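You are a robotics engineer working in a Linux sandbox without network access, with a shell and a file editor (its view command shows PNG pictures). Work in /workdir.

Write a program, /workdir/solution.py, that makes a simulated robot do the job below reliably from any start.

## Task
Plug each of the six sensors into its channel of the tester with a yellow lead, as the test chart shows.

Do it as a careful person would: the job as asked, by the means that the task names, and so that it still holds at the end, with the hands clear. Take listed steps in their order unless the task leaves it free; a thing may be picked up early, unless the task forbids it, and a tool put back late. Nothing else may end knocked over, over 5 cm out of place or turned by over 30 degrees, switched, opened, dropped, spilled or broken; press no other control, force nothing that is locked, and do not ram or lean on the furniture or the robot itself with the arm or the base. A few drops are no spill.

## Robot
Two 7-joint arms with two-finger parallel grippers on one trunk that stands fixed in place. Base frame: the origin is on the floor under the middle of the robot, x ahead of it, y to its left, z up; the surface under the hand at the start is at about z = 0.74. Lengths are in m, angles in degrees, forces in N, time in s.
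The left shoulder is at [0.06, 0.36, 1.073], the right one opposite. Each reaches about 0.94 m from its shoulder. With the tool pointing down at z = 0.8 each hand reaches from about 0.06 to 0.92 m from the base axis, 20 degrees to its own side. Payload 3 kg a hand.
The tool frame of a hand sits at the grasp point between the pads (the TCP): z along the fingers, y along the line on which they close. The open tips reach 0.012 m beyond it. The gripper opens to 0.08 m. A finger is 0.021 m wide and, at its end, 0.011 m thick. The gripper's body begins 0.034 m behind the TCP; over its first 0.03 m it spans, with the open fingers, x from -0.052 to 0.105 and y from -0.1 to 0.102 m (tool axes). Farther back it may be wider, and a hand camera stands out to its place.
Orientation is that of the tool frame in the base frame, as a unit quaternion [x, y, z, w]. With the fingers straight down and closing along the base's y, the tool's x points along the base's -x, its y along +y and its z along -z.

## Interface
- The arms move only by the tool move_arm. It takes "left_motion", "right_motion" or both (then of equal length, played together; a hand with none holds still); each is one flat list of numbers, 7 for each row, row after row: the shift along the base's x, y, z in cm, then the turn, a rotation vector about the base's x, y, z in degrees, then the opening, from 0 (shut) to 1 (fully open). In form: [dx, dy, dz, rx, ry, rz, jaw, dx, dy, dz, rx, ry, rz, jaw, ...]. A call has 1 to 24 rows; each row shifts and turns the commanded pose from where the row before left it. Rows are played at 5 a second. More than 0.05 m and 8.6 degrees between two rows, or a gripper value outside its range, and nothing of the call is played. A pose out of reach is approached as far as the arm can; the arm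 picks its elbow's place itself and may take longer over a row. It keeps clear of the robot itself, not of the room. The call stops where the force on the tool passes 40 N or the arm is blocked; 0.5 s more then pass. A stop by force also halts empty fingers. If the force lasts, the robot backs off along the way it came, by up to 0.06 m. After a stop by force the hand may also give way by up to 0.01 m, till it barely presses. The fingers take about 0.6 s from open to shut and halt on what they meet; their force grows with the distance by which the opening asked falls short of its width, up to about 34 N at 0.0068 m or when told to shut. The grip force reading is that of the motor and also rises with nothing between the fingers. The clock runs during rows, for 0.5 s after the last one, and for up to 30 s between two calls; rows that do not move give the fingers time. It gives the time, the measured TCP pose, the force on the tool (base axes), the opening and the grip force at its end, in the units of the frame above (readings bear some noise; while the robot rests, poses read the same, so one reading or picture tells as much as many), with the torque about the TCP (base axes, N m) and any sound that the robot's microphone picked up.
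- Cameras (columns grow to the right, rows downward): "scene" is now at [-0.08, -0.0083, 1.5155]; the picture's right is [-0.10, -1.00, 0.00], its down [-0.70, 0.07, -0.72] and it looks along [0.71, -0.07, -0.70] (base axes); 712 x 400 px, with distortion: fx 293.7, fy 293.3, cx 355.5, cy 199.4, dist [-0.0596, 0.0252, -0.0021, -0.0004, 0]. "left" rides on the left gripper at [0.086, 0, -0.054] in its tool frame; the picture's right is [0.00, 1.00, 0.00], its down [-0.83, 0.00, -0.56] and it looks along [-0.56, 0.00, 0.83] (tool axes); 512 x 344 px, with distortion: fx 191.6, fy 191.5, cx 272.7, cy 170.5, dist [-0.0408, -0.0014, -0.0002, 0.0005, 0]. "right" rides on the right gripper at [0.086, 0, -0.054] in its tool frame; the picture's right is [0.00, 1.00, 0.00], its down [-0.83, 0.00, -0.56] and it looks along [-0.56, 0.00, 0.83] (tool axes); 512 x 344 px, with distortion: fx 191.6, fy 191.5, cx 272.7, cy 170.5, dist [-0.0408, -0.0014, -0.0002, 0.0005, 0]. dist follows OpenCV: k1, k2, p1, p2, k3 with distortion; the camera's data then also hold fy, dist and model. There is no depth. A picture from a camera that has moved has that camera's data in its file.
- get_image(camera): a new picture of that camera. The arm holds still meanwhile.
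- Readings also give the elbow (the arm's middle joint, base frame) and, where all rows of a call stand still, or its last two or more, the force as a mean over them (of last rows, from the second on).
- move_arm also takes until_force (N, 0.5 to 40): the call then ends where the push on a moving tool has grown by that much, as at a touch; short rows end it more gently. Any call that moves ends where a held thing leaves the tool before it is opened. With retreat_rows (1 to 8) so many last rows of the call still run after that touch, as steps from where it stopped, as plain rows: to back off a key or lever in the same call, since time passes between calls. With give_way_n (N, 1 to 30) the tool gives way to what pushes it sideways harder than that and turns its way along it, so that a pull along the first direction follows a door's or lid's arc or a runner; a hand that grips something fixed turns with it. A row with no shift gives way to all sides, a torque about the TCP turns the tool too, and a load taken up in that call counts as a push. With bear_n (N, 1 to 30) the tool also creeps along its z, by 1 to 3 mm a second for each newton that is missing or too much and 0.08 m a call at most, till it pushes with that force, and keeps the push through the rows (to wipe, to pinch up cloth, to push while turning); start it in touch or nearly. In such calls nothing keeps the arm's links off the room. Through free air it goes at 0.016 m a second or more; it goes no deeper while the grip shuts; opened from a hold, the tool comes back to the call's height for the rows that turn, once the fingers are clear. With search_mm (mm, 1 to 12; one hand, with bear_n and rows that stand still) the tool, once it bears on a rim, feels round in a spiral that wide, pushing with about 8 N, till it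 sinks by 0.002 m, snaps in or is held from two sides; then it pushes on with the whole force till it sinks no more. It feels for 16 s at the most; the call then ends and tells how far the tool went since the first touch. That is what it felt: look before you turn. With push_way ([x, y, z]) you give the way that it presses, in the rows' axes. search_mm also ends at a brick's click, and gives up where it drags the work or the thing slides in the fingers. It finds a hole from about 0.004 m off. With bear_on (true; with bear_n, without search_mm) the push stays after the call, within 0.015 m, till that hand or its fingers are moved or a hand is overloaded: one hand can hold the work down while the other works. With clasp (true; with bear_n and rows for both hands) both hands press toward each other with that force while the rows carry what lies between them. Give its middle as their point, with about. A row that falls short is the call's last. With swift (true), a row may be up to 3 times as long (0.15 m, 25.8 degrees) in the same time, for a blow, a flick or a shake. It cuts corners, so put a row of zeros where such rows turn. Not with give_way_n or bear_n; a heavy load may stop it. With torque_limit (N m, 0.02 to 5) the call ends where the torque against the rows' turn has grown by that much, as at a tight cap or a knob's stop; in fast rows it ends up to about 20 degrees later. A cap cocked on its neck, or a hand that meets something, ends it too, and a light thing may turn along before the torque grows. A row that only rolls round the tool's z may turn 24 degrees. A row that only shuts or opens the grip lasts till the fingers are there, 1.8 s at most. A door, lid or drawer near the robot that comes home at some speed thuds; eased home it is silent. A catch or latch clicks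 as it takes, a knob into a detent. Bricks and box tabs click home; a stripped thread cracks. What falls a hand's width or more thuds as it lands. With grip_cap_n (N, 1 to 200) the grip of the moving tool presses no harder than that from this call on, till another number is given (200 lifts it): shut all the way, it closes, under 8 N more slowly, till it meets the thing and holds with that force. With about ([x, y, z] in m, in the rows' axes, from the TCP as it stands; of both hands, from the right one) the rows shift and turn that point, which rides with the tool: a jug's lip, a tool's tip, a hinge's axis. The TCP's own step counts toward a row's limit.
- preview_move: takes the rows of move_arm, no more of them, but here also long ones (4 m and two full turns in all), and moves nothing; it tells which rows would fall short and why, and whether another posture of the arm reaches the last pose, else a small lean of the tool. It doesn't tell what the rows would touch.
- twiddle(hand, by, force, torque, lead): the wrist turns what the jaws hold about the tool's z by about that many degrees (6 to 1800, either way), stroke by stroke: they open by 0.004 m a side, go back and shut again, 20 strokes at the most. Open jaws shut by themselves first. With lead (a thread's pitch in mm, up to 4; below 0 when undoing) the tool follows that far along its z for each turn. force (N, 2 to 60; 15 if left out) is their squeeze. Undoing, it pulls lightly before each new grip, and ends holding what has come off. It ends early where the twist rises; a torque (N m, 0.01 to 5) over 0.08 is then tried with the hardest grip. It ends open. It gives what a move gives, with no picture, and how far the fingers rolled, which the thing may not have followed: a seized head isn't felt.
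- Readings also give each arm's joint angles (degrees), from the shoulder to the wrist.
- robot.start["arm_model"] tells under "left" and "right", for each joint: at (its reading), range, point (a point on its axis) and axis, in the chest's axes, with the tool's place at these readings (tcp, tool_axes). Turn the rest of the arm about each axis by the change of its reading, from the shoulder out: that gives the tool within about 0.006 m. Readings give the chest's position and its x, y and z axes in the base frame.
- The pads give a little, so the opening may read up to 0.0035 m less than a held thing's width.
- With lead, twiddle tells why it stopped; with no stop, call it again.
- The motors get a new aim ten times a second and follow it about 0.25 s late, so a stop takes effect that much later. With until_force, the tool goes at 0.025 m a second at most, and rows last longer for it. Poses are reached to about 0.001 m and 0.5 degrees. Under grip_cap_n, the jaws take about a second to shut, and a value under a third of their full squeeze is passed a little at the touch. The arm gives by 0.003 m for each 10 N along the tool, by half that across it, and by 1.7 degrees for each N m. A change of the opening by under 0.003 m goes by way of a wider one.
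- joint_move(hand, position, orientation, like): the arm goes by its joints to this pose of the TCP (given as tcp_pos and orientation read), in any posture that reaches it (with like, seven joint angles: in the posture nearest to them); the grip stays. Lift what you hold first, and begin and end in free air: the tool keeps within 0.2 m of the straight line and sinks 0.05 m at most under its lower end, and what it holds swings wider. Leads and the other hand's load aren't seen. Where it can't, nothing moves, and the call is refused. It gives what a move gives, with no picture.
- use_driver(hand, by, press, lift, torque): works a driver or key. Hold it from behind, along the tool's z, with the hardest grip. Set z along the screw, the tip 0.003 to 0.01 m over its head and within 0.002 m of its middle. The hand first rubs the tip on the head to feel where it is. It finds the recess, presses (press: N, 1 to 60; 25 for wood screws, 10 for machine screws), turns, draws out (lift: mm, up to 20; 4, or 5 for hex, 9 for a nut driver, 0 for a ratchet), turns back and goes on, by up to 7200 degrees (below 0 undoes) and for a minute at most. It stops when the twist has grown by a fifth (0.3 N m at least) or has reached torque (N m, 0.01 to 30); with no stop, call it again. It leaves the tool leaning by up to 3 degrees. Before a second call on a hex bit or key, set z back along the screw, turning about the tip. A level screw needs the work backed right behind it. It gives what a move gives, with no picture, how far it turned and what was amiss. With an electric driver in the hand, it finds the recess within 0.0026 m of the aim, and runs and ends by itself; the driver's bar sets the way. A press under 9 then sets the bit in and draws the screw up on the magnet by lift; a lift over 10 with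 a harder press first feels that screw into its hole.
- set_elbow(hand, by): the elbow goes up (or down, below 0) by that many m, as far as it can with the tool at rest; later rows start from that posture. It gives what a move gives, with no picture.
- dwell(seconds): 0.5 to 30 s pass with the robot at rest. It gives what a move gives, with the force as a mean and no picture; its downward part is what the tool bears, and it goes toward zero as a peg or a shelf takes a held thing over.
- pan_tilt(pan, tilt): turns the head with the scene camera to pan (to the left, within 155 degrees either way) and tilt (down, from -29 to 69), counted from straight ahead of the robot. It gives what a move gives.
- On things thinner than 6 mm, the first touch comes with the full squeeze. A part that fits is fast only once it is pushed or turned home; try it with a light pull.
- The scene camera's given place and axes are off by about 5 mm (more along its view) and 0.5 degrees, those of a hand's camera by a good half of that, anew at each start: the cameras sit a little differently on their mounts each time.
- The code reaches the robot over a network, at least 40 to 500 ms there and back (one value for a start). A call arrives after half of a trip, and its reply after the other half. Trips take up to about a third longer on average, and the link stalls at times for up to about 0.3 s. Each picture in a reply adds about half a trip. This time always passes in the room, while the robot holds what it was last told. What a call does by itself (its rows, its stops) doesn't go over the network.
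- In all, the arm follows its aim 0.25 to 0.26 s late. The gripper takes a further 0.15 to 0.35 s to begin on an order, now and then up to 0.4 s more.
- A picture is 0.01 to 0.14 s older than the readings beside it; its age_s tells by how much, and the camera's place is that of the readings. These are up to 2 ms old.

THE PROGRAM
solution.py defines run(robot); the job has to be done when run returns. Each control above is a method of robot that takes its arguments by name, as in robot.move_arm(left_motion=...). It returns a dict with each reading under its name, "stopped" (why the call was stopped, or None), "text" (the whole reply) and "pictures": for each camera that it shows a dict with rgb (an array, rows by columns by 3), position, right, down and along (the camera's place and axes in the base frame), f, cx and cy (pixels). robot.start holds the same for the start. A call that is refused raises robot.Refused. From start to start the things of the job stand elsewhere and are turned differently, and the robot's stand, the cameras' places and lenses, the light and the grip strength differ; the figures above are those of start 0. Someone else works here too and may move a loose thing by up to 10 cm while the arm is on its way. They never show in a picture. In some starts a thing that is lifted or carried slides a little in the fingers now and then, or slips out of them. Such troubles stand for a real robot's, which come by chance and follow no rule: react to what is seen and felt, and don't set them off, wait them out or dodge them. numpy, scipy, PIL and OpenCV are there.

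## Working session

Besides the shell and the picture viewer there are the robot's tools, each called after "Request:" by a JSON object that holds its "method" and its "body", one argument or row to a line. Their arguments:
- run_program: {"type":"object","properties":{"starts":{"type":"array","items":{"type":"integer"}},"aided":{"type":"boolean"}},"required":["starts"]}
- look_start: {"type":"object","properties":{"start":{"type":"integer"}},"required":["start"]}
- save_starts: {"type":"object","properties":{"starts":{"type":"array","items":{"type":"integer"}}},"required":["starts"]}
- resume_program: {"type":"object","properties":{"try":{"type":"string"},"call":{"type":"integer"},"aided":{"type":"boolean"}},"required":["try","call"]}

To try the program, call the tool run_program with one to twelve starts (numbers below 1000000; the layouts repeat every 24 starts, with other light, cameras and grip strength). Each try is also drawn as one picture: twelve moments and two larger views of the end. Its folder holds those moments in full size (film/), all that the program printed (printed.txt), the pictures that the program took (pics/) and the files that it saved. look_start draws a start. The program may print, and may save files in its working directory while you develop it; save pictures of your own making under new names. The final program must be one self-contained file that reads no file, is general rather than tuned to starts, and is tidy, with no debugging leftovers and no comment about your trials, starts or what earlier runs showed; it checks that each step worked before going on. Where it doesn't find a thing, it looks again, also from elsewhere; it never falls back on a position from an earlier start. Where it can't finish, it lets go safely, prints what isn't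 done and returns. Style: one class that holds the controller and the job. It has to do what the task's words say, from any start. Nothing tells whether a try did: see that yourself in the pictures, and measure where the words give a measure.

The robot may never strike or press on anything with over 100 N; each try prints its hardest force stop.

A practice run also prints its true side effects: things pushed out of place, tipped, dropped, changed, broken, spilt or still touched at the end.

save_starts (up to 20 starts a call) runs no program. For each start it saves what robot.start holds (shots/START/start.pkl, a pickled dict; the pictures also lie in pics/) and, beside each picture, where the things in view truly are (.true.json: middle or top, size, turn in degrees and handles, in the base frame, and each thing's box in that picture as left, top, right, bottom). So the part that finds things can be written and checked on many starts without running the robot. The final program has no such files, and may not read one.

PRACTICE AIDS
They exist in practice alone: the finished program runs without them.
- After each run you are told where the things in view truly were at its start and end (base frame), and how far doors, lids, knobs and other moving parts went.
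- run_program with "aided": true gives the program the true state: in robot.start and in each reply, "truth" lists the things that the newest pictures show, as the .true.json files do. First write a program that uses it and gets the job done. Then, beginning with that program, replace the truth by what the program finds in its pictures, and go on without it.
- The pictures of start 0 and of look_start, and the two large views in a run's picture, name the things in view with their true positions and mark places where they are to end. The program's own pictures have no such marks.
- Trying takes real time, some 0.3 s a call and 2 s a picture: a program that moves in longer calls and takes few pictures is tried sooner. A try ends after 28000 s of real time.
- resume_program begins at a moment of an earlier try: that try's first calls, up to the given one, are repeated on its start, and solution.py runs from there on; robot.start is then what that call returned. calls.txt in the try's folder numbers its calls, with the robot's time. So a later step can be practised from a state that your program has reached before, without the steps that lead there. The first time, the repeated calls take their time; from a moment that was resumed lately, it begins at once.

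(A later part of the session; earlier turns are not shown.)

Request:
{"method": "run_program", "body": {
  "starts": [4008,4009,4010,4011,4012,4013,4014,4015,4016,4017,4018,4019],
  "aided": false
}}

```text
start 4008: the program ran to its end; ended at 852 s after 346 calls; force stops 0; side effects: none; picture: runs/048_start4008/film.png
truly, at the start (base frame, m): test lead middle [0.631, 0.305, 0.745]; test plug middle [0.576, 0.197, 0.747], turned -12.0 degrees; test plug middle [0.623, 0.188, 0.747], turned 3.0 degrees; test lead middle [0.691, 0.323, 0.743]; test plug middle [0.705, 0.205, 0.747], turned 115.0 degrees; test plug middle [0.748, 0.218, 0.747], turned 81.0 degrees; test lead middle [0.838, 0.327, 0.743]; test plug middle [0.813, 0.21, 0.747], turned 96.0 degrees; test plug middle [0.861, 0.209, 0.747], turned 76.0 degrees; test lead middle [0.556, -0.323, 0.743]; test plug middle [0.569, -0.205, 0.747], turned -56.0 degrees; test plug middle [0.615, -0.22, 0.747], turned -95.0 degrees; test lead middle [0.739, -0.351, 0.743]; test plug middle [0.721, -0.233, 0.747], turned -87.0 degrees; test plug middle [0.769, -0.235, 0.747], turned -106.0 degrees; test lead middle [0.818, -0.364, 0.743]
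truly, at the end (base frame, m): test lead middle [0.703, 0.03, 0.823]; test plug middle [0.65, 0.09, 0.817], turned -90.0 degrees; test plug middle [0.78, -0.005, 0.817], turned -92.0 degrees; test lead middle [0.716, -0.022, 0.824]; test plug middle [0.65, -0.053, 0.817], turned -90.0 degrees; test plug middle [0.78, 0.042, 0.817], turned -91.0 degrees; test lead middle [0.73, 0.004, 0.887]; test plug middle [0.78, 0.091, 0.817], turned -92.0 degrees; test plug middle [0.65, 0.042, 0.817], turned -89.0 degrees; test lead middle [0.718, -0.098, 0.812]; test plug middle [0.65, -0.15, 0.817], turned 90.0 degrees; test plug middle [0.78, -0.054, 0.817], turned 92.0 degrees; test lead middle [0.718, -0.038, 0.815]; test plug middle [0.65, -0.006, 0.817], turned 90.0 degrees; test plug middle [0.78, -0.102, 0.817], turned 91.0 degrees; test lead middle [0.718, -0.102, 0.813]
All six sensors are connected.

start 4009: the program ran to its end; ended at 796 s after 356 calls; force stops 0; side effects: none; picture: runs/048_start4009/film.png
truly, at the start (base frame, m): test lead middle [0.719, 0.388, 0.743]; test plug middle [0.672, 0.278, 0.747], turned 97.0 degrees; test plug middle [0.719, 0.269, 0.747], turned -48.0 degrees; test lead middle [0.698, 0.297, 0.744]; test plug middle [0.667, 0.183, 0.747], turned 69.0 degrees; test plug middle [0.715, 0.181, 0.747], turned 91.0 degrees; test lead middle [0.841, 0.346, 0.743]; test plug middle [0.798, 0.234, 0.747], turned 87.0 degrees; test plug middle [0.845, 0.226, 0.747], turned 66.0 degrees; test lead middle [0.55, -0.361, 0.742]; test plug middle [0.578, -0.245, 0.747], turned -67.0 degrees; test plug middle [0.621, -0.265, 0.747], turned -47.0 degrees; test lead middle [0.679, -0.362, 0.743]; test plug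 middle [0.666, -0.244, 0.747], turned -89.0 degrees; test plug middle [0.714, -0.248, 0.747], turned -108.0 degrees; test lead middle [0.83, -0.391, 0.743]
truly, at the end (base frame, m): test lead middle [0.718, 0.044, 0.814]; test plug middle [0.65, 0.042, 0.817], turned -91.0 degrees; test plug middle [0.78, 0.09, 0.817], turned -91.0 degrees; test lead middle [0.72, -0.027, 0.813]; test plug middle [0.65, -0.054, 0.817], turned -90.0 degrees; test plug middle [0.78, 0.042, 0.817], turned -92.0 degrees; test lead middle [0.719, 0.038, 0.813]; test plug middle [0.65, 0.09, 0.817], turned -90.0 degrees; test plug middle [0.78, -0.006, 0.817], turned -91.0 degrees; test lead middle [0.719, -0.097, 0.812]; test plug middle [0.65, -0.15, 0.817], turned 90.0 degrees; test plug middle [0.78, -0.053, 0.818], turned 91.0 degrees; test lead middle [0.721, -0.037, 0.814]; test plug middle [0.651, -0.006, 0.817], turned 90.0 degrees; test plug middle [0.78, -0.102, 0.817], turned 92.0 degrees; test lead middle [0.717, -0.101, 0.814]
All six sensors are connected.

start 4010: the program ran to its end; ended at 721 s after 341 calls; force stops 0; side effects: none; picture: runs/048_start4010/film.png
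truly, at the start (base frame, m): test lead middle [0.569, 0.279, 0.743]; test plug middle [0.564, 0.159, 0.747], turned 105.0 degrees; test plug middle [0.611, 0.167, 0.747], turned 85.0 degrees; test lead middle [0.757, 0.339, 0.744]; test plug middle [0.69, 0.238, 0.747], turned 78.0 degrees; test plug middle [0.736, 0.223, 0.747], turned 68.0 degrees; test lead middle [0.781, 0.317, 0.744]; test plug middle [0.811, 0.198, 0.747], turned 9.0 degrees; test plug middle [0.855, 0.227, 0.747], turned 41.0 degrees; test lead middle [0.646, -0.394, 0.743]; test plug middle [0.592, -0.287, 0.747], turned -67.0 degrees; test plug middle [0.638, -0.274, 0.747], turned -90.0 degrees; test lead middle [0.72, -0.363, 0.743]; test plug middle [0.697, -0.241, 0.747], turned -62.0 degrees; test plug middle [0.746, -0.252, 0.747], turned -109.0 degrees; test lead middle [0.801, -0.381, 0.743]
truly, at the end (base frame, m): test lead middle [0.705, 0.028, 0.824]; test plug middle [0.65, 0.09, 0.817], turned -89.0 degrees; test plug middle [0.78, -0.006, 0.817], turned -91.0 degrees; test lead middle [0.72, 0.003, 0.865]; test plug middle [0.65, 0.042, 0.817], turned 180.0 degrees; test plug middle [0.78, 0.09, 0.817], turned 0.0 degrees; test lead middle [0.716, -0.023, 0.821]; test plug middle [0.65, -0.054, 0.817], turned -90.0 degrees; test plug middle [0.78, 0.042, 0.817], turned -91.0 degrees; test lead middle [0.719, -0.099, 0.812]; test plug middle [0.65, -0.15, 0.817], turned 91.0 degrees; test plug middle [0.78, -0.054, 0.817], turned 91.0 degrees; test lead middle [0.719, -0.038, 0.816]; test plug middle [0.65, -0.006, 0.817], turned 90.0 degrees; test plug middle [0.78, -0.102, 0.817], turned 90.0 degrees; test lead middle [0.719, -0.103, 0.814]
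All six sensors are connected.

start 4011: the program ran to its end; ended at 719 s after 343 calls; force stops 0; side effects: none; picture: runs/048_start4011/film.png
truly, at the start (base frame, m): test lead middle [0.662, 0.319, 0.744]; test plug middle [0.616, 0.203, 0.747], turned -35.0 degrees; test plug middle [0.663, 0.206, 0.747], turned 68.0 degrees; test lead middle [0.716, 0.323, 0.744]; test plug middle [0.7, 0.205, 0.747], turned -177.0 degrees; test plug middle [0.746, 0.208, 0.747], turned 174.0 degrees; test lead middle [0.854, 0.339, 0.743]; test plug middle [0.826, 0.223, 0.747], turned 94.0 degrees; test plug middle [0.874, 0.221, 0.747], turned 74.0 degrees; test lead middle [0.78, -0.443, 0.744]; test plug middle [0.725, -0.329, 0.747], turned 70.0 degrees; test plug middle [0.779, -0.331, 0.747], turned -72.0 degrees; test lead middle [0.675, -0.368, 0.743]; test plug middle [0.673, -0.249, 0.747], turned -93.0 degrees; test plug middle [0.72, -0.258, 0.747], turned -115.0 degrees; test lead middle [0.818, -0.36, 0.743]
truly, at the end (base frame, m): test lead middle [0.729, 0.004, 0.887]; test plug middle [0.78, 0.091, 0.817], turned -90.0 degrees; test plug middle [0.65, 0.043, 0.817], turned -91.0 degrees; test lead middle [0.719, 0.037, 0.813]; test plug middle [0.65, 0.09, 0.817], turned -90.0 degrees; test plug middle [0.78, -0.006, 0.817], turned -91.0 degrees; test lead middle [0.72, -0.025, 0.818]; test plug middle [0.65, -0.054, 0.817], turned -90.0 degrees; test plug middle [0.78, 0.043, 0.817], turned -91.0 degrees; test lead middle [0.719, -0.102, 0.814]; test plug middle [0.65, -0.102, 0.817], turned 91.0 degrees; test plug middle [0.78, -0.15, 0.817], turned 91.0 degrees; test lead middle [0.719, -0.099, 0.812]; test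 plug middle [0.65, -0.15, 0.817], turned 90.0 degrees; test plug middle [0.78, -0.054, 0.817], turned 92.0 degrees; test lead middle [0.719, -0.037, 0.815]
All six sensors are connected.

start 4012: the program ran to its end; ended at 850 s after 349 calls; force stops 0; side effects: none; picture: runs/048_start4012/film.png
truly, at the start (base frame, m): test lead middle [0.609, 0.318, 0.743]; test plug middle [0.594, 0.2, 0.747], turned 100.0 degrees; test plug middle [0.641, 0.203, 0.747], turned 80.0 degrees; test lead middle [0.726, 0.342, 0.743]; test plug middle [0.702, 0.225, 0.747], turned 96.0 degrees; test plug middle [0.75, 0.225, 0.747], turned 76.0 degrees; test lead middle [0.84, 0.305, 0.743]; test plug middle [0.863, 0.188, 0.747], turned 119.0 degrees; test plug middle [0.907, 0.206, 0.747], turned 99.0 degrees; test lead middle [0.619, -0.348, 0.743]; test plug middle [0.583, -0.234, 0.747], turned -78.0 degrees; test plug middle [0.631, -0.229, 0.747], turned -97.0 degrees; test lead middle [0.751, -0.341, 0.743]; test plug middle [0.697, -0.235, 0.747], turned -69.0 degrees; test plug middle [0.743, -0.222, 0.747], turned -88.0 degrees; test lead middle [0.886, -0.368, 0.743]
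truly, at the end (base frame, m): test lead middle [0.718, 0.04, 0.813]; test plug middle [0.65, 0.091, 0.817], turned -91.0 degrees; test plug middle [0.78, -0.005, 0.817], turned -91.0 degrees; test lead middle [0.72, -0.024, 0.817]; test plug middle [0.65, -0.054, 0.817], turned -90.0 degrees; test plug middle [0.78, 0.043, 0.817], turned -90.0 degrees; test lead middle [0.72, 0.044, 0.814]; test plug middle [0.65, 0.042, 0.817], turned -89.0 degrees; test plug middle [0.78, 0.09, 0.817], turned -90.0 degrees; test lead middle [0.719, -0.099, 0.812]; test plug middle [0.65, -0.15, 0.817], turned 90.0 degrees; test plug middle [0.78, -0.054, 0.817], turned 90.0 degrees; test lead middle [0.72, -0.037, 0.814]; test plug middle [0.65, -0.006, 0.817], turned 90.0 degrees; test plug middle [0.78, -0.102, 0.817], turned 90.0 degrees; test lead middle [0.718, -0.104, 0.814]
All six sensors are connected.

start 4013: the program ran to its end; ended at 818 s after 345 calls; force stops 0; side effects: none; picture: runs/048_start4013/film.png
truly, at the start (base frame, m): test lead middle [0.625, 0.288, 0.743]; test plug middle [0.599, 0.171, 0.747], turned 95.0 degrees; test plug middle [0.647, 0.17, 0.747], turned 75.0 degrees; test lead middle [0.729, 0.291, 0.744]; test plug middle [0.689, 0.179, 0.747], turned 166.0 degrees; test plug middle [0.736, 0.171, 0.747], turned 159.0 degrees; test lead middle [0.784, 0.313, 0.744]; test plug middle [0.818, 0.198, 0.747], turned 127.0 degrees; test plug middle [0.86, 0.221, 0.747], turned 138.0 degrees; test lead middle [0.612, -0.381, 0.743]; test plug middle [0.599, -0.262, 0.747], turned -89.0 degrees; test plug middle [0.647, -0.267, 0.747], turned -108.0 degrees; test lead middle [0.781, -0.341, 0.743]; test plug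 middle [0.701, -0.252, 0.747], turned -54.0 degrees; test plug middle [0.743, -0.227, 0.747], turned -73.0 degrees; test lead middle [0.889, -0.359, 0.743]
truly, at the end (base frame, m): test lead middle [0.718, 0.038, 0.814]; test plug middle [0.65, 0.09, 0.817], turned -90.0 degrees; test plug middle [0.78, -0.007, 0.818], turned -92.0 degrees; test lead middle [0.719, -0.025, 0.815]; test plug middle [0.65, -0.054, 0.817], turned -90.0 degrees; test plug middle [0.78, 0.042, 0.817], turned -92.0 degrees; test lead middle [0.718, 0.046, 0.816]; test plug middle [0.78, 0.09, 0.817], turned 90.0 degrees; test plug middle [0.65, 0.042, 0.817], turned 90.0 degrees; test lead middle [0.719, -0.097, 0.812]; test plug middle [0.65, -0.15, 0.817], turned 90.0 degrees; test plug middle [0.78, -0.053, 0.818], turned 91.0 degrees; test lead middle [0.72, -0.038, 0.813]; test plug middle [0.651, -0.006, 0.817], turned 91.0 degrees; test plug middle [0.78, -0.102, 0.817], turned 91.0 degrees; test lead middle [0.729, -0.06, 0.887]
All six sensors are connected.

start 4014: the program ran to its end; ended at 864 s after 349 calls; force stops 0; side effects: none; picture: runs/048_start4014/film.png
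truly, at the start (base frame, m): test lead middle [0.602, 0.345, 0.743]; test plug middle [0.585, 0.226, 0.747], turned 100.0 degrees; test plug middle [0.633, 0.229, 0.747], turned 79.0 degrees; test lead middle [0.762, 0.313, 0.744]; test plug middle [0.681, 0.225, 0.747], turned 140.0 degrees; test plug middle [0.722, 0.2, 0.747], turned 177.0 degrees; test lead middle [0.788, 0.322, 0.746]; test plug middle [0.766, 0.198, 0.747], turned 88.0 degrees; test plug middle [0.812, 0.213, 0.747], turned 111.0 degrees; test lead middle [0.571, -0.4, 0.743]; test plug middle [0.61, -0.287, 0.747], turned -97.0 degrees; test plug middle [0.651, -0.311, 0.747], turned -126.0 degrees; test lead middle [0.689, -0.343, 0.743]; test plug middle [0.698, -0.224, 0.747], turned -100.0 degrees; test plug middle [0.744, -0.237, 0.747], turned -119.0 degrees; test lead middle [0.835, -0.395, 0.743]
truly, at the end (base frame, m): test lead middle [0.715, 0.04, 0.818]; test plug middle [0.65, 0.09, 0.817], turned -90.0 degrees; test plug middle [0.78, -0.006, 0.817], turned -91.0 degrees; test lead middle [0.717, 0.046, 0.815]; test plug middle [0.78, 0.091, 0.818], turned 90.0 degrees; test plug middle [0.65, 0.042, 0.817], turned 90.0 degrees; test lead middle [0.717, -0.023, 0.817]; test plug middle [0.65, -0.054, 0.817], turned -90.0 degrees; test plug middle [0.78, 0.042, 0.817], turned -92.0 degrees; test lead middle [0.718, -0.098, 0.812]; test plug middle [0.65, -0.15, 0.817], turned 90.0 degrees; test plug middle [0.78, -0.054, 0.817], turned 91.0 degrees; test lead middle [0.719, -0.036, 0.815]; test plug middle [0.65, -0.006, 0.817], turned 90.0 degrees; test plug middle [0.78, -0.102, 0.817], turned 91.0 degrees; test lead middle [0.719, -0.102, 0.813]
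All six sensors are connected.

start 4015: the program ran to its end; ended at 823 s after 378 calls; force stops 0; side effects: none; picture: runs/048_start4015/film.png
truly, at the start (base frame, m): test lead middle [0.624, 0.328, 0.743]; test plug middle [0.614, 0.209, 0.747], turned 89.0 degrees; test plug middle [0.662, 0.215, 0.747], turned 96.0 degrees; test lead middle [0.639, 0.243, 0.744]; test plug middle [0.684, 0.132, 0.747], turned 81.0 degrees; test plug middle [0.724, 0.158, 0.747], turned 23.0 degrees; test lead middle [0.79, 0.32, 0.743]; test plug middle [0.767, 0.202, 0.747], turned 97.0 degrees; test plug middle [0.815, 0.203, 0.747], turned 76.0 degrees; test lead middle [0.648, -0.411, 0.743]; test plug middle [0.616, -0.296, 0.747], turned -80.0 degrees; test plug middle [0.664, -0.293, 0.747], turned -99.0 degrees; test lead middle [0.732, -0.341, 0.743]; test plug middle [0.699, -0.226, 0.747], turned -80.0 degrees; test plug middle [0.747, -0.223, 0.747], turned -99.0 degrees; test lead middle [0.871, -0.334, 0.743]
truly, at the end (base frame, m): test lead middle [0.729, 0.006, 0.887]; test plug middle [0.649, 0.042, 0.817], turned 90.0 degrees; test plug middle [0.78, 0.09, 0.817], turned 89.0 degrees; test lead middle [0.715, -0.024, 0.821]; test plug middle [0.65, -0.054, 0.817], turned -90.0 degrees; test plug middle [0.78, 0.042, 0.817], turned -91.0 degrees; test lead middle [0.701, 0.025, 0.825]; test plug middle [0.65, 0.09, 0.817], turned -90.0 degrees; test plug middle [0.78, -0.006, 0.817], turned -91.0 degrees; test lead middle [0.719, -0.099, 0.813]; test plug middle [0.65, -0.15, 0.817], turned 90.0 degrees; test plug middle [0.78, -0.054, 0.817], turned 91.0 degrees; test lead middle [0.718, -0.037, 0.816]; test plug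 middle [0.65, -0.006, 0.817], turned 90.0 degrees; test plug middle [0.78, -0.102, 0.817], turned 90.0 degrees; test lead middle [0.717, -0.103, 0.814]
All six sensors are connected.

start 4016: the program ran to its end; ended at 745 s after 348 calls; force stops 0; side effects: none; picture: runs/048_start4016/film.png
truly, at the start (base frame, m): test lead middle [0.566, 0.335, 0.743]; test plug middle [0.585, 0.217, 0.747], turned 90.0 degrees; test plug middle [0.63, 0.234, 0.747], turned 85.0 degrees; test lead middle [0.782, 0.289, 0.743]; test plug middle [0.708, 0.195, 0.747], turned 69.0 degrees; test plug middle [0.751, 0.174, 0.747], turned 49.0 degrees; test lead middle [0.866, 0.335, 0.743]; test plug middle [0.835, 0.219, 0.747], turned 93.0 degrees; test plug middle [0.883, 0.216, 0.747], turned 73.0 degrees; test lead middle [0.603, -0.37, 0.743]; test plug middle [0.576, -0.253, 0.747], turned -82.0 degrees; test plug middle [0.624, -0.252, 0.747], turned -101.0 degrees; test lead middle [0.753, -0.34, 0.743]; test plug middle [0.682, -0.25, 0.747], turned -50.0 degrees; test plug middle [0.72, -0.221, 0.747], turned 97.0 degrees; test lead middle [0.842, -0.384, 0.743]
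truly, at the end (base frame, m): test lead middle [0.705, 0.03, 0.82]; test plug middle [0.65, 0.09, 0.817], turned -90.0 degrees; test plug middle [0.78, -0.006, 0.817], turned -92.0 degrees; test lead middle [0.716, -0.023, 0.817]; test plug middle [0.65, -0.054, 0.817], turned -90.0 degrees; test plug middle [0.78, 0.042, 0.817], turned -91.0 degrees; test lead middle [0.712, 0.033, 0.826]; test plug middle [0.65, 0.042, 0.817], turned -90.0 degrees; test plug middle [0.78, 0.09, 0.817], turned -91.0 degrees; test lead middle [0.719, -0.099, 0.813]; test plug middle [0.65, -0.15, 0.817], turned 90.0 degrees; test plug middle [0.78, -0.054, 0.817], turned 92.0 degrees; test lead middle [0.72, -0.037, 0.816]; test plug middle [0.65, -0.006, 0.817], turned 90.0 degrees; test plug middle [0.78, -0.103, 0.817], turned 90.0 degrees; test lead middle [0.719, -0.103, 0.814]
All six sensors are connected.

start 4017: the program ran to its end; ended at 758 s after 348 calls; force stops 0; side effects: none; picture: runs/048_start4017/film.png
truly, at the start (base frame, m): test lead middle [0.654, 0.288, 0.743]; test plug middle [0.58, 0.194, 0.747], turned 70.0 degrees; test plug middle [0.623, 0.172, 0.747], turned 49.0 degrees; test lead middle [0.74, 0.296, 0.743]; test plug middle [0.722, 0.178, 0.747], turned 99.0 degrees; test plug middle [0.77, 0.18, 0.747], turned 79.0 degrees; test lead middle [0.908, 0.324, 0.743]; test plug middle [0.867, 0.212, 0.747], turned 88.0 degrees; test plug middle [0.915, 0.205, 0.747], turned 68.0 degrees; test lead middle [0.674, -0.35, 0.744]; test plug middle [0.599, -0.259, 0.747], turned -158.0 degrees; test plug middle [0.64, -0.235, 0.747], turned -163.0 degrees; test lead middle [0.719, -0.356, 0.744]; test plug middle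 [0.703, -0.235, 0.747], turned -83.0 degrees; test plug middle [0.749, -0.244, 0.747], turned 159.0 degrees; test lead middle [0.835, -0.393, 0.743]
truly, at the end (base frame, m): test lead middle [0.703, 0.028, 0.822]; test plug middle [0.65, 0.09, 0.817], turned -89.0 degrees; test plug middle [0.78, -0.006, 0.817], turned -92.0 degrees; test lead middle [0.718, -0.023, 0.82]; test plug middle [0.651, -0.054, 0.817], turned -89.0 degrees; test plug middle [0.78, 0.042, 0.817], turned -92.0 degrees; test lead middle [0.729, 0.003, 0.888]; test plug middle [0.78, 0.09, 0.817], turned -91.0 degrees; test plug middle [0.651, 0.042, 0.817], turned -90.0 degrees; test lead middle [0.713, -0.091, 0.812]; test plug middle [0.65, -0.15, 0.817], turned 90.0 degrees; test plug middle [0.78, -0.055, 0.817], turned 91.0 degrees; test lead middle [0.73, -0.061, 0.879]; test plug middle [0.651, -0.102, 0.817], turned -90.0 degrees; test plug middle [0.78, -0.149, 0.818], turned -90.0 degrees; test lead middle [0.719, -0.039, 0.815]
All six sensors are connected.

start 4018: the program ran to its end; ended at 757 s after 353 calls; force stops 0; side effects: none; picture: runs/048_start4018/film.png
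truly, at the start (base frame, m): test lead middle [0.603, 0.297, 0.743]; test plug middle [0.588, 0.178, 0.747], turned 100.0 degrees; test plug middle [0.636, 0.181, 0.747], turned 80.0 degrees; test lead middle [0.683, 0.329, 0.743]; test plug middle [0.708, 0.212, 0.747], turned 120.0 degrees; test plug middle [0.752, 0.232, 0.747], turned 100.0 degrees; test lead middle [0.785, 0.295, 0.743]; test plug middle [0.824, 0.182, 0.747], turned 127.0 degrees; test plug middle [0.865, 0.206, 0.747], turned 106.0 degrees; test lead middle [0.607, -0.334, 0.743]; test plug middle [0.587, -0.216, 0.747], turned -86.0 degrees; test plug middle [0.635, -0.218, 0.747], turned -105.0 degrees; test lead middle [0.709, -0.384, 0.744]; test plug middle [0.693, -0.263, 0.747], turned -59.0 degrees; test plug middle [0.739, -0.272, 0.747], turned -90.0 degrees; test lead middle [0.758, -0.361, 0.743]
truly, at the end (base frame, m): test lead middle [0.716, 0.036, 0.814]; test plug middle [0.65, 0.09, 0.817], turned -90.0 degrees; test plug middle [0.78, -0.007, 0.817], turned -91.0 degrees; test lead middle [0.718, -0.026, 0.816]; test plug middle [0.65, -0.054, 0.817], turned -89.0 degrees; test plug middle [0.78, 0.041, 0.818], turned -91.0 degrees; test lead middle [0.718, 0.041, 0.814]; test plug middle [0.65, 0.042, 0.817], turned -90.0 degrees; test plug middle [0.78, 0.089, 0.818], turned -91.0 degrees; test lead middle [0.719, -0.098, 0.812]; test plug middle [0.65, -0.15, 0.817], turned 90.0 degrees; test plug middle [0.78, -0.054, 0.817], turned 91.0 degrees; test lead middle [0.721, -0.101, 0.813]; test plug middle [0.651, -0.102, 0.818], turned 90.0 degrees; test plug middle [0.78, -0.15, 0.817], turned 91.0 degrees; test lead middle [0.719, -0.036, 0.815]
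All six sensors are connected.

start 4019: the program ran to its end; ended at 849 s after 348 calls; force stops 0; side effects: none; picture: runs/048_start4019/film.png
truly, at the start (base frame, m): test lead middle [0.59, 0.322, 0.743]; test plug middle [0.591, 0.202, 0.747], turned 108.0 degrees; test plug middle [0.638, 0.212, 0.747], turned 88.0 degrees; test lead middle [0.713, 0.336, 0.744]; test plug middle [0.704, 0.216, 0.747], turned 34.0 degrees; test plug middle [0.751, 0.222, 0.747], turned 56.0 degrees; test lead middle [0.786, 0.303, 0.743]; test plug middle [0.804, 0.186, 0.747], turned 104.0 degrees; test plug middle [0.85, 0.2, 0.747], turned -178.0 degrees; test lead middle [0.635, -0.37, 0.743]; test plug middle [0.593, -0.258, 0.747], turned -75.0 degrees; test plug middle [0.64, -0.251, 0.747], turned -95.0 degrees; test lead middle [0.686, -0.313, 0.743]; test plug middle [0.688, -0.19, 0.747], turned -173.0 degrees; test plug middle [0.73, -0.213, 0.747], turned -114.0 degrees; test lead middle [0.796, -0.378, 0.743]
truly, at the end (base frame, m): test lead middle [0.718, 0.038, 0.813]; test plug middle [0.65, 0.09, 0.817], turned -90.0 degrees; test plug middle [0.78, -0.006, 0.817], turned -91.0 degrees; test lead middle [0.72, -0.024, 0.816]; test plug middle [0.65, -0.054, 0.817], turned -90.0 degrees; test plug middle [0.78, 0.042, 0.817], turned -91.0 degrees; test lead middle [0.718, 0.044, 0.814]; test plug middle [0.65, 0.042, 0.817], turned -90.0 degrees; test plug middle [0.78, 0.09, 0.817], turned -90.0 degrees; test lead middle [0.72, -0.037, 0.813]; test plug middle [0.65, -0.006, 0.817], turned 91.0 degrees; test plug middle [0.78, -0.102, 0.817], turned 91.0 degrees; test lead middle [0.716, -0.091, 0.813]; test plug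 middle [0.65, -0.15, 0.817], turned 90.0 degrees; test plug middle [0.78, -0.054, 0.817], turned 92.0 degrees; test lead middle [0.719, -0.097, 0.816]
All six sensors are connected.
```

```bash
cd /workdir; cp solution.py dev/final_048.py; ls runs/048_start4017 runs/048_start4017/film
```

```text
runs/048_start4017:
calls.txt
film
film.png
pics
printed.txt
solution.py

runs/048_start4017/film:
00_0s.png
01_27s.png
02_65s.png
03_99s.png
04_127s.png
05_184s.png
06_235s.png
07_332s.png
08_415s.png
09_517s.png
10_715s.png
11_758s.png
```

View /workdir/runs/048_start4017/film.png

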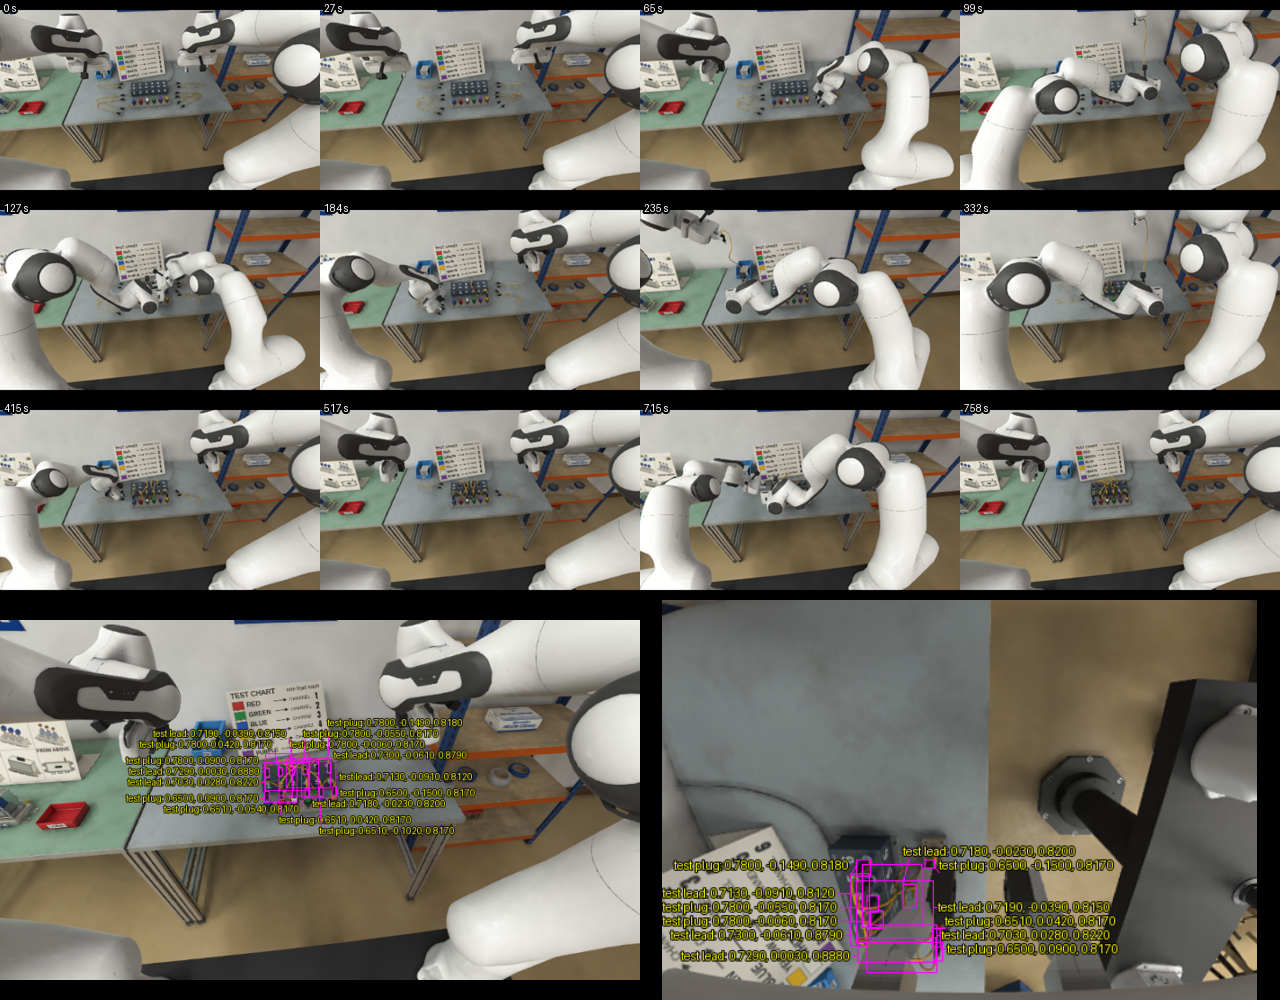

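```bash
cd /workdir; cat dev/p/08_debug.py; cat dev/build.py; cat dev/ed.py; cat dev/sm2.py; ls runs | grep 047
```

```text
    def note(self, *a):
        if not hasattr(self, "logf"):
            self.logf = open("log.txt", "w"); self.npic = 0; self.ncall = 0
            np.set_printoptions(precision=4, suppress=True, linewidth=200, legacy="1.25")
        print("%6.1f" % self.now["time"], *a, file=self.logf, flush=True)
        if str(a[0]).startswith("!!"): print("%.0f" % self.now["time"], *a)

    def note_reply(self, reply):
        extra = [l for l in reply["text"].split("\n") if not l.startswith(("left_", "right_", "time", "chest", "head", "left joints", "right joints", "stops so far"))]
        if extra and not reply.get("pictures"): self.note("  >>", " | ".join(extra)[:330])

    def note_look(self, camera, reply):
        import pickle
        self.note("  pic", getattr(self, "npic", 0), camera, [(t["centre"], t["yaw"], t["tilt"]) for t in reply.get("truth") or [] if t["name"] == "test plug" and t["centre"][2] > 0.85])
        pickle.dump((reply["pictures"][camera], {k: v for k, v in self.now.items() if k not in ("pictures", "truth")}, reply.get("truth"), dict(self.seat), dict(self.table_colour), self.sockets), open("p%03d.pkl" % self.npic, "wb"))
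        self.npic += 1
        self.truth = reply.get("truth")

    def note_held(self, hand):
        if not self.robot.start.get("truth"): return
        self.look(hand)
        pose = self.pose(hand); R = self.tool_axes(hand, pose); g = self.grip[hand]
        up = np.array([np.sin(np.radians(g["tilt"])), 0, -np.cos(np.radians(g["tilt"]))])
        mine = pose[:3] + R @ (g["tip"] + 0.025 * up)
        t = min([t for t in self.truth if t["name"] == "test plug"], key=lambda t: np.linalg.norm(t["centre"] - mine), default=None)
        if t: self.note("HELD", hand, "true-mine", ((t["centre"] - mine) * 1000).round(1), "tilt", t["tilt"], "yaw", t["yaw"])


    FAULTS = []
    fault = None

    def note_connect(self):
        self.nconn = getattr(self, "nconn", -1) + 1
        key = int(abs(self.robot.start["left_tcp_pos"][0] * 1e4 + 0.5)) + int(abs(self.robot.start["right_tcp_pos"][1] * 1e4))
        self.fault = self.FAULTS[(key + self.nconn) % len(self.FAULTS)] if self.FAULTS and self.nconn < 6 else None

    def note_fault(self, tag, hand):
        if tag != self.fault: return
        self.fault = None
        self.note("!! FAULT", self.nconn, tag, hand)
        if tag == "untrue":
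            self.grip[hand]["square"] = False; return
        self.robot.move_arm(**{hand + "_motion": [0, 0, 0, 0, 0, 0, 0.5] * 6})
        self.take_reply(self.robot.move_arm(**{hand + "_motion": [0.0] * 7 * 6}))
import sys,re,glob
final='final' in sys.argv
parts=sorted(glob.glob('/workdir/dev/p/*.py'))
src=''.join(open(p).read() for p in parts if not(final and 'debug' in p))
if final: src=re.sub(r'(?m)^\s*self\.note\w*\(.*\n','',src)
for a in sys.argv[1:]:
    if a.startswith('F='): src=src.replace('FAULTS = []','FAULTS = %r'%[x or None for x in a[2:].split(',')])
compile(src,'solution.py','exec')
open('/workdir/solution.py','w').write(src); print(len(src.split('\n')),'lines')
def sub(f,a,b):
    f='/workdir/dev/p/'+f; s=open(f).read(); assert s.count(a)==1,(f,a,s.count(a)); open(f,'w').write(s.replace(a,b))
def func(f,name,new):
    import re
    f='/workdir/dev/p/'+f; s=open(f).read()
    m=re.search(r'(?ms)^    def %s\(.*?(?=^    (?:def |@|# ----)|^def |\Z)'%name,s); assert m,name
    open(f,'w').write(s[:m.start()]+new.strip('\n')+'\n\n'+s[m.end():])
P='40_plugs.py'; J='60_job.py'
import glob,re,sys
for d in sorted(glob.glob('/workdir/runs/'+sys.argv[1])):
    print('==',d[-14:],open(d+'/printed.txt').read().strip().split('\n')[-1][:100] if glob.glob(d+'/printed.txt') else '')
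    for l in open(d+'/log.txt'):
        m=re.search(r'insert \w+ \d+ (\d+) (\d+) \[(.*?)\]',l)
        if m:
            v=list(map(float,m[3].split()))
            if m[1]!='0' or m[2]!='1' or max(map(abs,v[:2]))>2.5: print('  ',l.strip()[:150])
        elif '!!' in l or 'thud' in l or 'pop' in l or re.search(r'blocked|40 N|force passed|fell short',l): print('  ',l.strip()[:220])
        elif 'HELD' in l:
            m=re.search(r'\[(.*?)\] tilt (\d+)',l); v=list(map(float,m[1].split()))
            if max(map(abs,v))<20 and (int(m[2])>5 or max(map(abs,v[:2]))>2.5): print('  ',l.strip()[:150])
        elif ' down [' in l and not re.search(r'down \[ ?-?0\. +-?0\. +-?0\.\]',l): print('  ',l.strip()[:150])
021_start2047
022_start2047
047_start3508
047_start3509
047_start3512
047_start3516
047_start3517
047_start3519
047_start3520
047_start3523
```

```bash
cd /workdir; for d in runs/047_*; do echo "== $d"; grep -h "hanging\|setback\|FAULT\|fault\|Stopped\|connected" $d/printed.txt | cut -c1-170 | awk 'BEGIN{n=0} /setback|fault|FAULT|Stopped|connected/{print}' | head -30; done
```

```text
== runs/047_start3508
78 !! FAULT 0 hung right
82 !! setback a plug slipped out of the right hand
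158 !! setback a second lead came up with the held one
210 !! setback a second lead came up with the held one
290 !! setback a second lead came up with the held one
608 !! FAULT 2 low6 left
613 !! setback a plug slipped out of the left hand
894 !! setback the plug isn't where it was
926 !! FAULT 4 untrue right
All six sensors are connected.
== runs/047_start3509
68 !! FAULT 0 lifted right
72 !! setback a plug slipped out of the right hand
327 !! FAULT 2 hung right
332 !! setback a plug slipped out of the right hand
594 !! setback something is in the way of the fingers
619 !! setback something is in the way of the fingers
709 !! FAULT 4 low6 left
713 !! setback a plug slipped out of the left hand
All six sensors are connected.
== runs/047_start3512
183 !! FAULT 1 lifted left
188 !! setback a plug slipped out of the left hand
446 !! FAULT 3 hung left
450 !! setback a plug slipped out of the left hand
724 !! setback the plug isn't where it was
870 !! FAULT 5 low6 right
874 !! setback a plug slipped out of the right hand
All six sensors are connected.
== runs/047_start3516
225 !! FAULT 1 top3 left
229 !! setback a plug slipped out of the left hand
283 !! setback the hanging plug wasn't caught
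319 !! setback the hanging plug wasn't caught
349 !! setback the hanging plug wasn't caught
387 !! setback the hanging plug wasn't caught
588 !! setback a plug doesn't go in
822 !! setback a plug doesn't go in
1227 !! FAULT 3 after right
1231 !! setback a plug slipped out of the right hand
1530 !! setback the fingers didn't get the plug
1607 !! setback the hanging plug wasn't caught
1633 !! setback the hanging plug wasn't caught
1658 !! setback the hanging plug wasn't caught
1718 !! FAULT 5 low4 right
1722 !! setback a plug slipped out of the right hand
All six sensors are connected.
== runs/047_start3517
121 !! FAULT 0 low6 left
126 !! setback a plug slipped out of the left hand
388 !! FAULT 2 untrue right
738 !! FAULT 4 top3 right
742 !! setback a plug slipped out of the right hand
All six sensors are connected.
== runs/047_start3519
253 !! FAULT 1 after right
257 !! setback a plug slipped out of the right hand
586 !! FAULT 3 low4 right
590 !! setback a plug slipped out of the right hand
875 !! FAULT 5 top5 left
880 !! setback a plug slipped out of the left hand
All six sensors are connected.
== runs/047_start3520
65 !! FAULT 0 untrue right
402 !! FAULT 2 top3 right
406 !! setback a plug slipped out of the right hand
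467 !! setback the hanging plug wasn't caught
497 !! setback the hanging plug wasn't caught
532 !! setback the hanging plug wasn't caught
670 !! setback a plug slipped out of the right hand
883 !! setback a plug doesn't go in
1250 !! FAULT 4 after left
1254 !! setback a plug slipped out of the left hand
All six sensors are connected.
== runs/047_start3523
247 !! FAULT 1 low6 right
252 !! setback a plug slipped out of the right hand
522 !! FAULT 3 untrue left
871 !! FAULT 5 top3 left
876 !! setback a plug slipped out of the left hand
940 !! setback the hanging plug wasn't caught
976 !! setback the hanging plug wasn't caught
1008 !! setback the hanging plug wasn't caught
1048 !! setback the hanging plug wasn't caught
1095 !! setback the hanging plug wasn't caught
1127 !! setback the hanging plug wasn't caught
1179 !! setback the plug isn't where it was
1211 !! setback something is in the way of the fingers
1245 !! setback something is in the way of the fingers
1282 !! setback the fingers didn't get the plug
1317 !! setback something is in the way of the fingers
1352 !! setback something is in the way of the fingers
1388 !! setback the fingers didn't get the plug
1423 !! setback something is in the way of the fingers
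1457 !! setback something is in the way of the fingers
1492 !! setback the fingers didn't get the plug
1572 !! setback the hanging plug wasn't caught
1606 !! setback the hanging plug wasn't caught
1647 !! setback the hanging plug wasn't caught
1681 !! setback the hanging plug wasn't caught
Stopped: the hanging plug wasn't caught
Not connected, counted from the left: sensors 2
```

```bash
cd /workdir; for s in 3516 3520 3523; do echo "== $s"; grep -n "hanging\|setback\|FAULT\|== adv\|insert\|HELD" runs/047_start$s/log.txt | awk -F: '{print $2 $3 $4}' | cut -c1-175 | awk '/FAULT.*top3/{f=1} f{print; n++} n>42{exit}'; done
```

```text
== 3516
 224.9 !! FAULT 1 top3 left
 229.4 !! setback a plug slipped out of the left hand
 229.4 == advance 2 6 ['right'] [] left {'left' None, 'right' {'tip'
 275.3 hanging [ 0.6619 -0.2345  0.9553] 19.614640679929934 [-0.5094 -0.2141 -0.8335]
 278.4 hanging [ 0.6619 -0.2345  0.9552] 20.490898149835218 0.8853774211672719 [-0.5073 -0.215  -0.8345]
 283.0 !! setback the hanging plug wasn't caught
 283.0 == advance 2 6 ['right'] [] right {'left' None, 'right' {'tip'
 312.5 hanging [ 0.648  -0.2397  0.9552] -1.0889343373064975 [-0.5214 -0.0643 -0.8509]
 315.0 hanging [ 0.6479 -0.2401  0.9549] 7.017245093791509 0.9534724113397716 [-0.5445 -0.0557 -0.8369]
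 319.3 !! setback the hanging plug wasn't caught
 319.3 == advance 2 6 ['right'] [] right {'left' None, 'right' {'tip'
 342.3 hanging [ 0.6326 -0.2353  0.9549] -16.576020464230858 [-0.5079  0.1239 -0.8525]
 345.0 hanging [ 0.6316 -0.2347  0.9555] -12.929143990816712 0.9544043975493318 [-0.5259  0.1367 -0.8395]
 349.2 !! setback the hanging plug wasn't caught
 349.2 == advance 2 6 ['right'] [] right {'left' None, 'right' {'tip'
 372.4 hanging [ 0.6878 -0.2266  0.956 ] -29.98030703998291 [-0.3136 -0.4798 -0.8194]
 376.6 hanging [ 0.6875 -0.2266  0.9559] -30.270210840857278 0.958021952151473 [-0.3234 -0.4747 -0.8186]
 387.3 !! setback the hanging plug wasn't caught
 387.3 == advance 2 6 ['right'] [] right {'left' None, 'right' {'tip'
 417.2 hanging [ 0.674  -0.2381  0.9551] 34.642361011211776 [-0.4554 -0.3322 -0.826 ]
 421.9 hanging [ 0.6742 -0.2383  0.9548] 30.782706562456795 0.9595643021871576 [-0.4641 -0.3249 -0.8241]
 429.1 HELD left true-mine [-0.5  0.9 -0.8] tilt 10 yaw -124.0
 429.1 == advance 2 6 ['left', 'right'] [] right {'left' {'tip' array([-0.0284,  0.    ,  0.0126]), 'tilt'
 441.8 == advance 2 6 ['left', 'right'] [] left {'left' {'tip' array([-0.0284,  0.    ,  0.0126]), 'tilt'
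 460.0 HELD left true-mine [ 0.4  0.9 -1.6] tilt 3 yaw -180.0
 480.7 insert left 2 0 0 [4.1 2.7 3.6]
 506.6 insert left 2 1 0 [0.8 5.3 5.6]
 532.8 insert left 2 2 0 [3.5 3.3 5.6]
 558.1 insert left 2 3 0 [ 6.6 -2.9  5.2]
 584.3 insert left 2 4 0 [ 3.1 12.   5.8]
 588.2 !! setback a plug doesn't go in
 588.2 == advance 2 6 ['left', 'right'] [] left {'left' {'tip' array([-0.0284,  0.    ,  0.0126]), 'tilt'
 608.8 == advance 2 6 ['left', 'right'] [] left {'left' {'tip' array([-0.0284,  0.    ,  0.0126]), 'tilt'
 621.9 == advance 2 6 ['left', 'right'] [] right {'left' {'tip' array([-0.0284,  0.    ,  0.0126]), 'tilt'
 625.1 == advance 2 6 ['right'] [] right {'left' None, 'right' {'tip'
 648.2 hanging [ 0.6597 -0.2418  0.962 ] 2.609057115361111 [-0.1445  0.5958 -0.79  ]
 651.5 hanging [ 0.6599 -0.2422  0.9617] 2.77828426411957 0.879856411219784 [-0.1327  0.5788 -0.8046]
 658.3 HELD left true-mine [ 0.3 -0.1  2.3] tilt 13 yaw 92.0
 658.3 == advance 2 6 ['left', 'right'] [] right {'left' {'tip' array([-0.0269, -0.    ,  0.0154]), 'tilt'
 672.0 == advance 2 6 ['left', 'right'] [] left {'left' {'tip' array([-0.0269, -0.    ,  0.0154]), 'tilt'
 689.6 HELD left true-mine [-0.1  0.4  2.2] tilt 6 yaw 0.0
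 710.7 insert left 2 0 0 [ 2.5  2.4 -1.4]
 737.6 insert left 2 1 0 [ 4.  -0.3 -2. ]
== 3520
 401.9 !! FAULT 2 top3 right
 406.5 !! setback a plug slipped out of the right hand
 406.5 == advance 4 8 ['left'] [] right {'left' {'tip' array([-0.0263,  0.    ,  0.0161]), 'tilt'
 451.6 hanging [0.6616 0.2343 0.9594] -37.601368742525565 [-0.4724  0.299  -0.8291]
 456.6 hanging [0.6615 0.2338 0.9597] -40.547847734568165 0.9406836393770185 [-0.4579  0.3066 -0.8345]
 467.4 !! setback the hanging plug wasn't caught
 467.4 == advance 4 8 ['left'] [] left {'left' {'tip' array([-0.0263,  0.    ,  0.0161]), 'tilt'
 489.8 hanging [0.6496 0.234  0.9572] -18.04041748768242 [-0.4865  0.1767 -0.8556]
 492.4 hanging [0.6492 0.2337 0.9575] -5.942139257472611 0.9393292228592192 [-0.4957  0.1709 -0.8515]
 496.7 !! setback the hanging plug wasn't caught
 496.7 == advance 4 8 ['left'] [] left {'left' {'tip' array([-0.0263,  0.    ,  0.0161]), 'tilt'
 525.7 hanging [0.6328 0.2294 0.9595] 2.0603217128871734 [-0.5161 -0.0034 -0.8565]
 528.0 hanging [0.6326 0.2293 0.9594] 8.474851047998804 0.9371594449263551 [-0.5229 -0.0068 -0.8524]
 531.8 !! setback the hanging plug wasn't caught
 531.8 == advance 4 8 ['left'] [] left {'left' {'tip' array([-0.0263,  0.    ,  0.0161]), 'tilt'
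 561.5 hanging [0.6877 0.2223 0.9581] 19.367651550445174 [-0.2004  0.5102 -0.8364]
 565.5 hanging [0.6874 0.2217 0.9586] 20.153673094385113 0.9416176853802206 [-0.2105  0.5024 -0.8386]
 572.4 HELD right true-mine [14.3  5.1 -1.6] tilt 9 yaw 110.0
 572.4 == advance 4 8 ['left', 'right'] [] left {'left' {'tip' array([-0.0263,  0.    ,  0.0161]), 'tilt'
 584.1 == advance 4 8 ['left', 'right'] [] right {'left' {'tip' array([-0.0263,  0.    ,  0.0161]), 'tilt'
 601.5 HELD right true-mine [-0.1 15.7 -0.7] tilt 11 yaw -179.0
 623.1 insert right 4 0 0 [-1.1 -5.1 -5.8]
 636.2 insert right 4 1 0 [  0.1  -2.1 -14.5]
 663.8 insert right 4 2 0 [ -6.6   1.  -14.7]
 669.8 !! setback a plug slipped out of the right hand
 669.8 == advance 4 8 ['left'] [] right {'left' {'tip' array([-0.0263,  0.    ,  0.0161]), 'tilt'
 718.2 hanging [0.6674 0.2294 0.9738] -25.998839195822438 [-0.3427 -0.6802 -0.648 ]
 720.6 hanging [0.6673 0.2292 0.974 ] -23.932756745090444 0.9409972754835064 [-0.3284 -0.6659 -0.6698]
 726.5 HELD right true-mine [ -1.3   0.5 -10. ] tilt 17 yaw -103.0
 726.5 == advance 4 8 ['left', 'right'] [] left {'left' {'tip' array([-0.0263,  0.    ,  0.0161]), 'tilt'
 738.7 == advance 4 8 ['left', 'right'] [] right {'left' {'tip' array([-0.0263,  0.    ,  0.0161]), 'tilt'
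 755.9 HELD right true-mine [-0.2  1.9 -9. ] tilt 2 yaw 0.0
 777.1 insert right 4 0 0 [-1.8 -5.8  9. ]
 802.3 insert right 4 1 0 [1.8 9.2 2.8]
 828.1 insert right 4 2 0 [-4.2  4.7  5.5]
 853.1 insert right 4 3 0 [6.6 1.2 9.9]
 878.9 insert right 4 4 0 [ -3.3 -18.3  11.4]
 882.7 !! setback a plug doesn't go in
 882.7 == advance 4 8 ['left', 'right'] [] right {'left' {'tip' array([-0.0263,  0.    ,  0.0161]), 'tilt'
 901.9 == advance 4 8 ['left', 'right'] [] right {'left' {'tip' array([-0.0263,  0.    ,  0.0161]), 'tilt'
 915.0 == advance 4 8 ['left', 'right'] [] left {'left' {'tip' array([-0.0263,  0.    ,  0.0161]), 'tilt'
 918.3 == advance 4 8 ['left'] [] left {'left' {'tip' array([-0.0263,  0.    ,  0.0161]), 'tilt'
 940.6 hanging [0.656  0.2352 0.9777] -0.5501503511772157 [ 0.1384 -0.611  -0.7795]
== 3523
 871.0 !! FAULT 5 top3 left
 875.7 !! setback a plug slipped out of the left hand
 875.7 == advance 0 7 ['right'] [] left {'left' None, 'right' {'tip'
 923.4 hanging [ 0.6615 -0.234   0.958 ] 36.01355621873692 [-0.4427 -0.2728 -0.8542]
 928.4 hanging [ 0.6615 -0.2341  0.9577] 36.52844173566595 0.9646707465274273 [-0.447  -0.2696 -0.853 ]
 940.0 !! setback the hanging plug wasn't caught
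 940.0 == advance 0 7 ['right'] [] right {'left' None, 'right' {'tip'
 967.2 hanging [ 0.6485 -0.2391  0.9585] 16.38442454644634 [-0.5202 -0.1371 -0.8429]
 971.1 hanging [ 0.6486 -0.2392  0.9583] 17.541300124359374 0.9438145138188717 [-0.5236 -0.1351 -0.8412]
 976.5 !! setback the hanging plug wasn't caught
 976.5 == advance 0 7 ['right'] [] right {'left' None, 'right' {'tip'
1000.5 hanging [ 0.6329 -0.234   0.9584] -4.131225050139427 [-0.5096  0.0406 -0.8595]
1003.6 hanging [ 0.632  -0.2336  0.9587] -1.5552146560458695 0.9522378052507694 [-0.5342  0.0538 -0.8437]
1008.1 !! setback the hanging plug wasn't caught
1008.1 == advance 0 7 ['right'] [] right {'left' None, 'right' {'tip'
1032.3 hanging [ 0.6874 -0.2273  0.9581] -25.023577805216974 [-0.2334 -0.5079 -0.8292]
1036.9 hanging [ 0.6876 -0.2272  0.9575] -16.77794620609846 0.9556864714654465 [-0.2324 -0.4963 -0.8365]
1047.8 !! setback the hanging plug wasn't caught
1047.8 == advance 0 7 ['right'] [] right {'left' None, 'right' {'tip'
1078.6 hanging [ 0.6722 -0.235   0.9581] -42.308583386632705 [-0.3876 -0.387  -0.8366]
1083.8 hanging [ 0.6719 -0.2348  0.9582] -43.03313594573138 0.959957233488645 [-0.3888 -0.3867 -0.8362]
1094.6 !! setback the hanging plug wasn't caught
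1094.6 == advance 0 7 ['right'] [] right {'left' None, 'right' {'tip'
1118.5 hanging [ 0.6592 -0.2355  0.9581] 30.494642594078243 [-0.4603 -0.2783 -0.843 ]
1122.0 hanging [ 0.6595 -0.2359  0.9577] 28.60292867003062 0.943167073078347 [-0.4663 -0.2751 -0.8408]
1126.9 !! setback the hanging plug wasn't caught
1126.9 == advance 0 7 ['right'] [] right {'left' None, 'right' {'tip'
1155.6 == advance 0 7 [] [] right {'left' None, 'right' None}
1178.8 !! setback the plug isn't where it was
1178.8 == advance 0 7 [] [] right {'left' None, 'right' None}
1210.6 !! setback something is in the way of the fingers
1210.6 == advance 0 7 [] [] right {'left' None, 'right' None}
1245.4 !! setback something is in the way of the fingers
1245.4 == advance 0 7 [] [] right {'left' None, 'right' None}
1282.0 !! setback the fingers didn't get the plug
1282.0 == advance 0 7 [] [] right {'left' None, 'right' None}
1317.2 !! setback something is in the way of the fingers
1317.2 == advance 0 7 [] [] right {'left' None, 'right' None}
1351.6 !! setback something is in the way of the fingers
1351.6 == advance 0 7 [] [] right {'left' None, 'right' None}
1388.3 !! setback the fingers didn't get the plug
1388.3 == advance 0 7 [] [] right {'left' None, 'right' None}
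1423.1 !! setback something is in the way of the fingers
```

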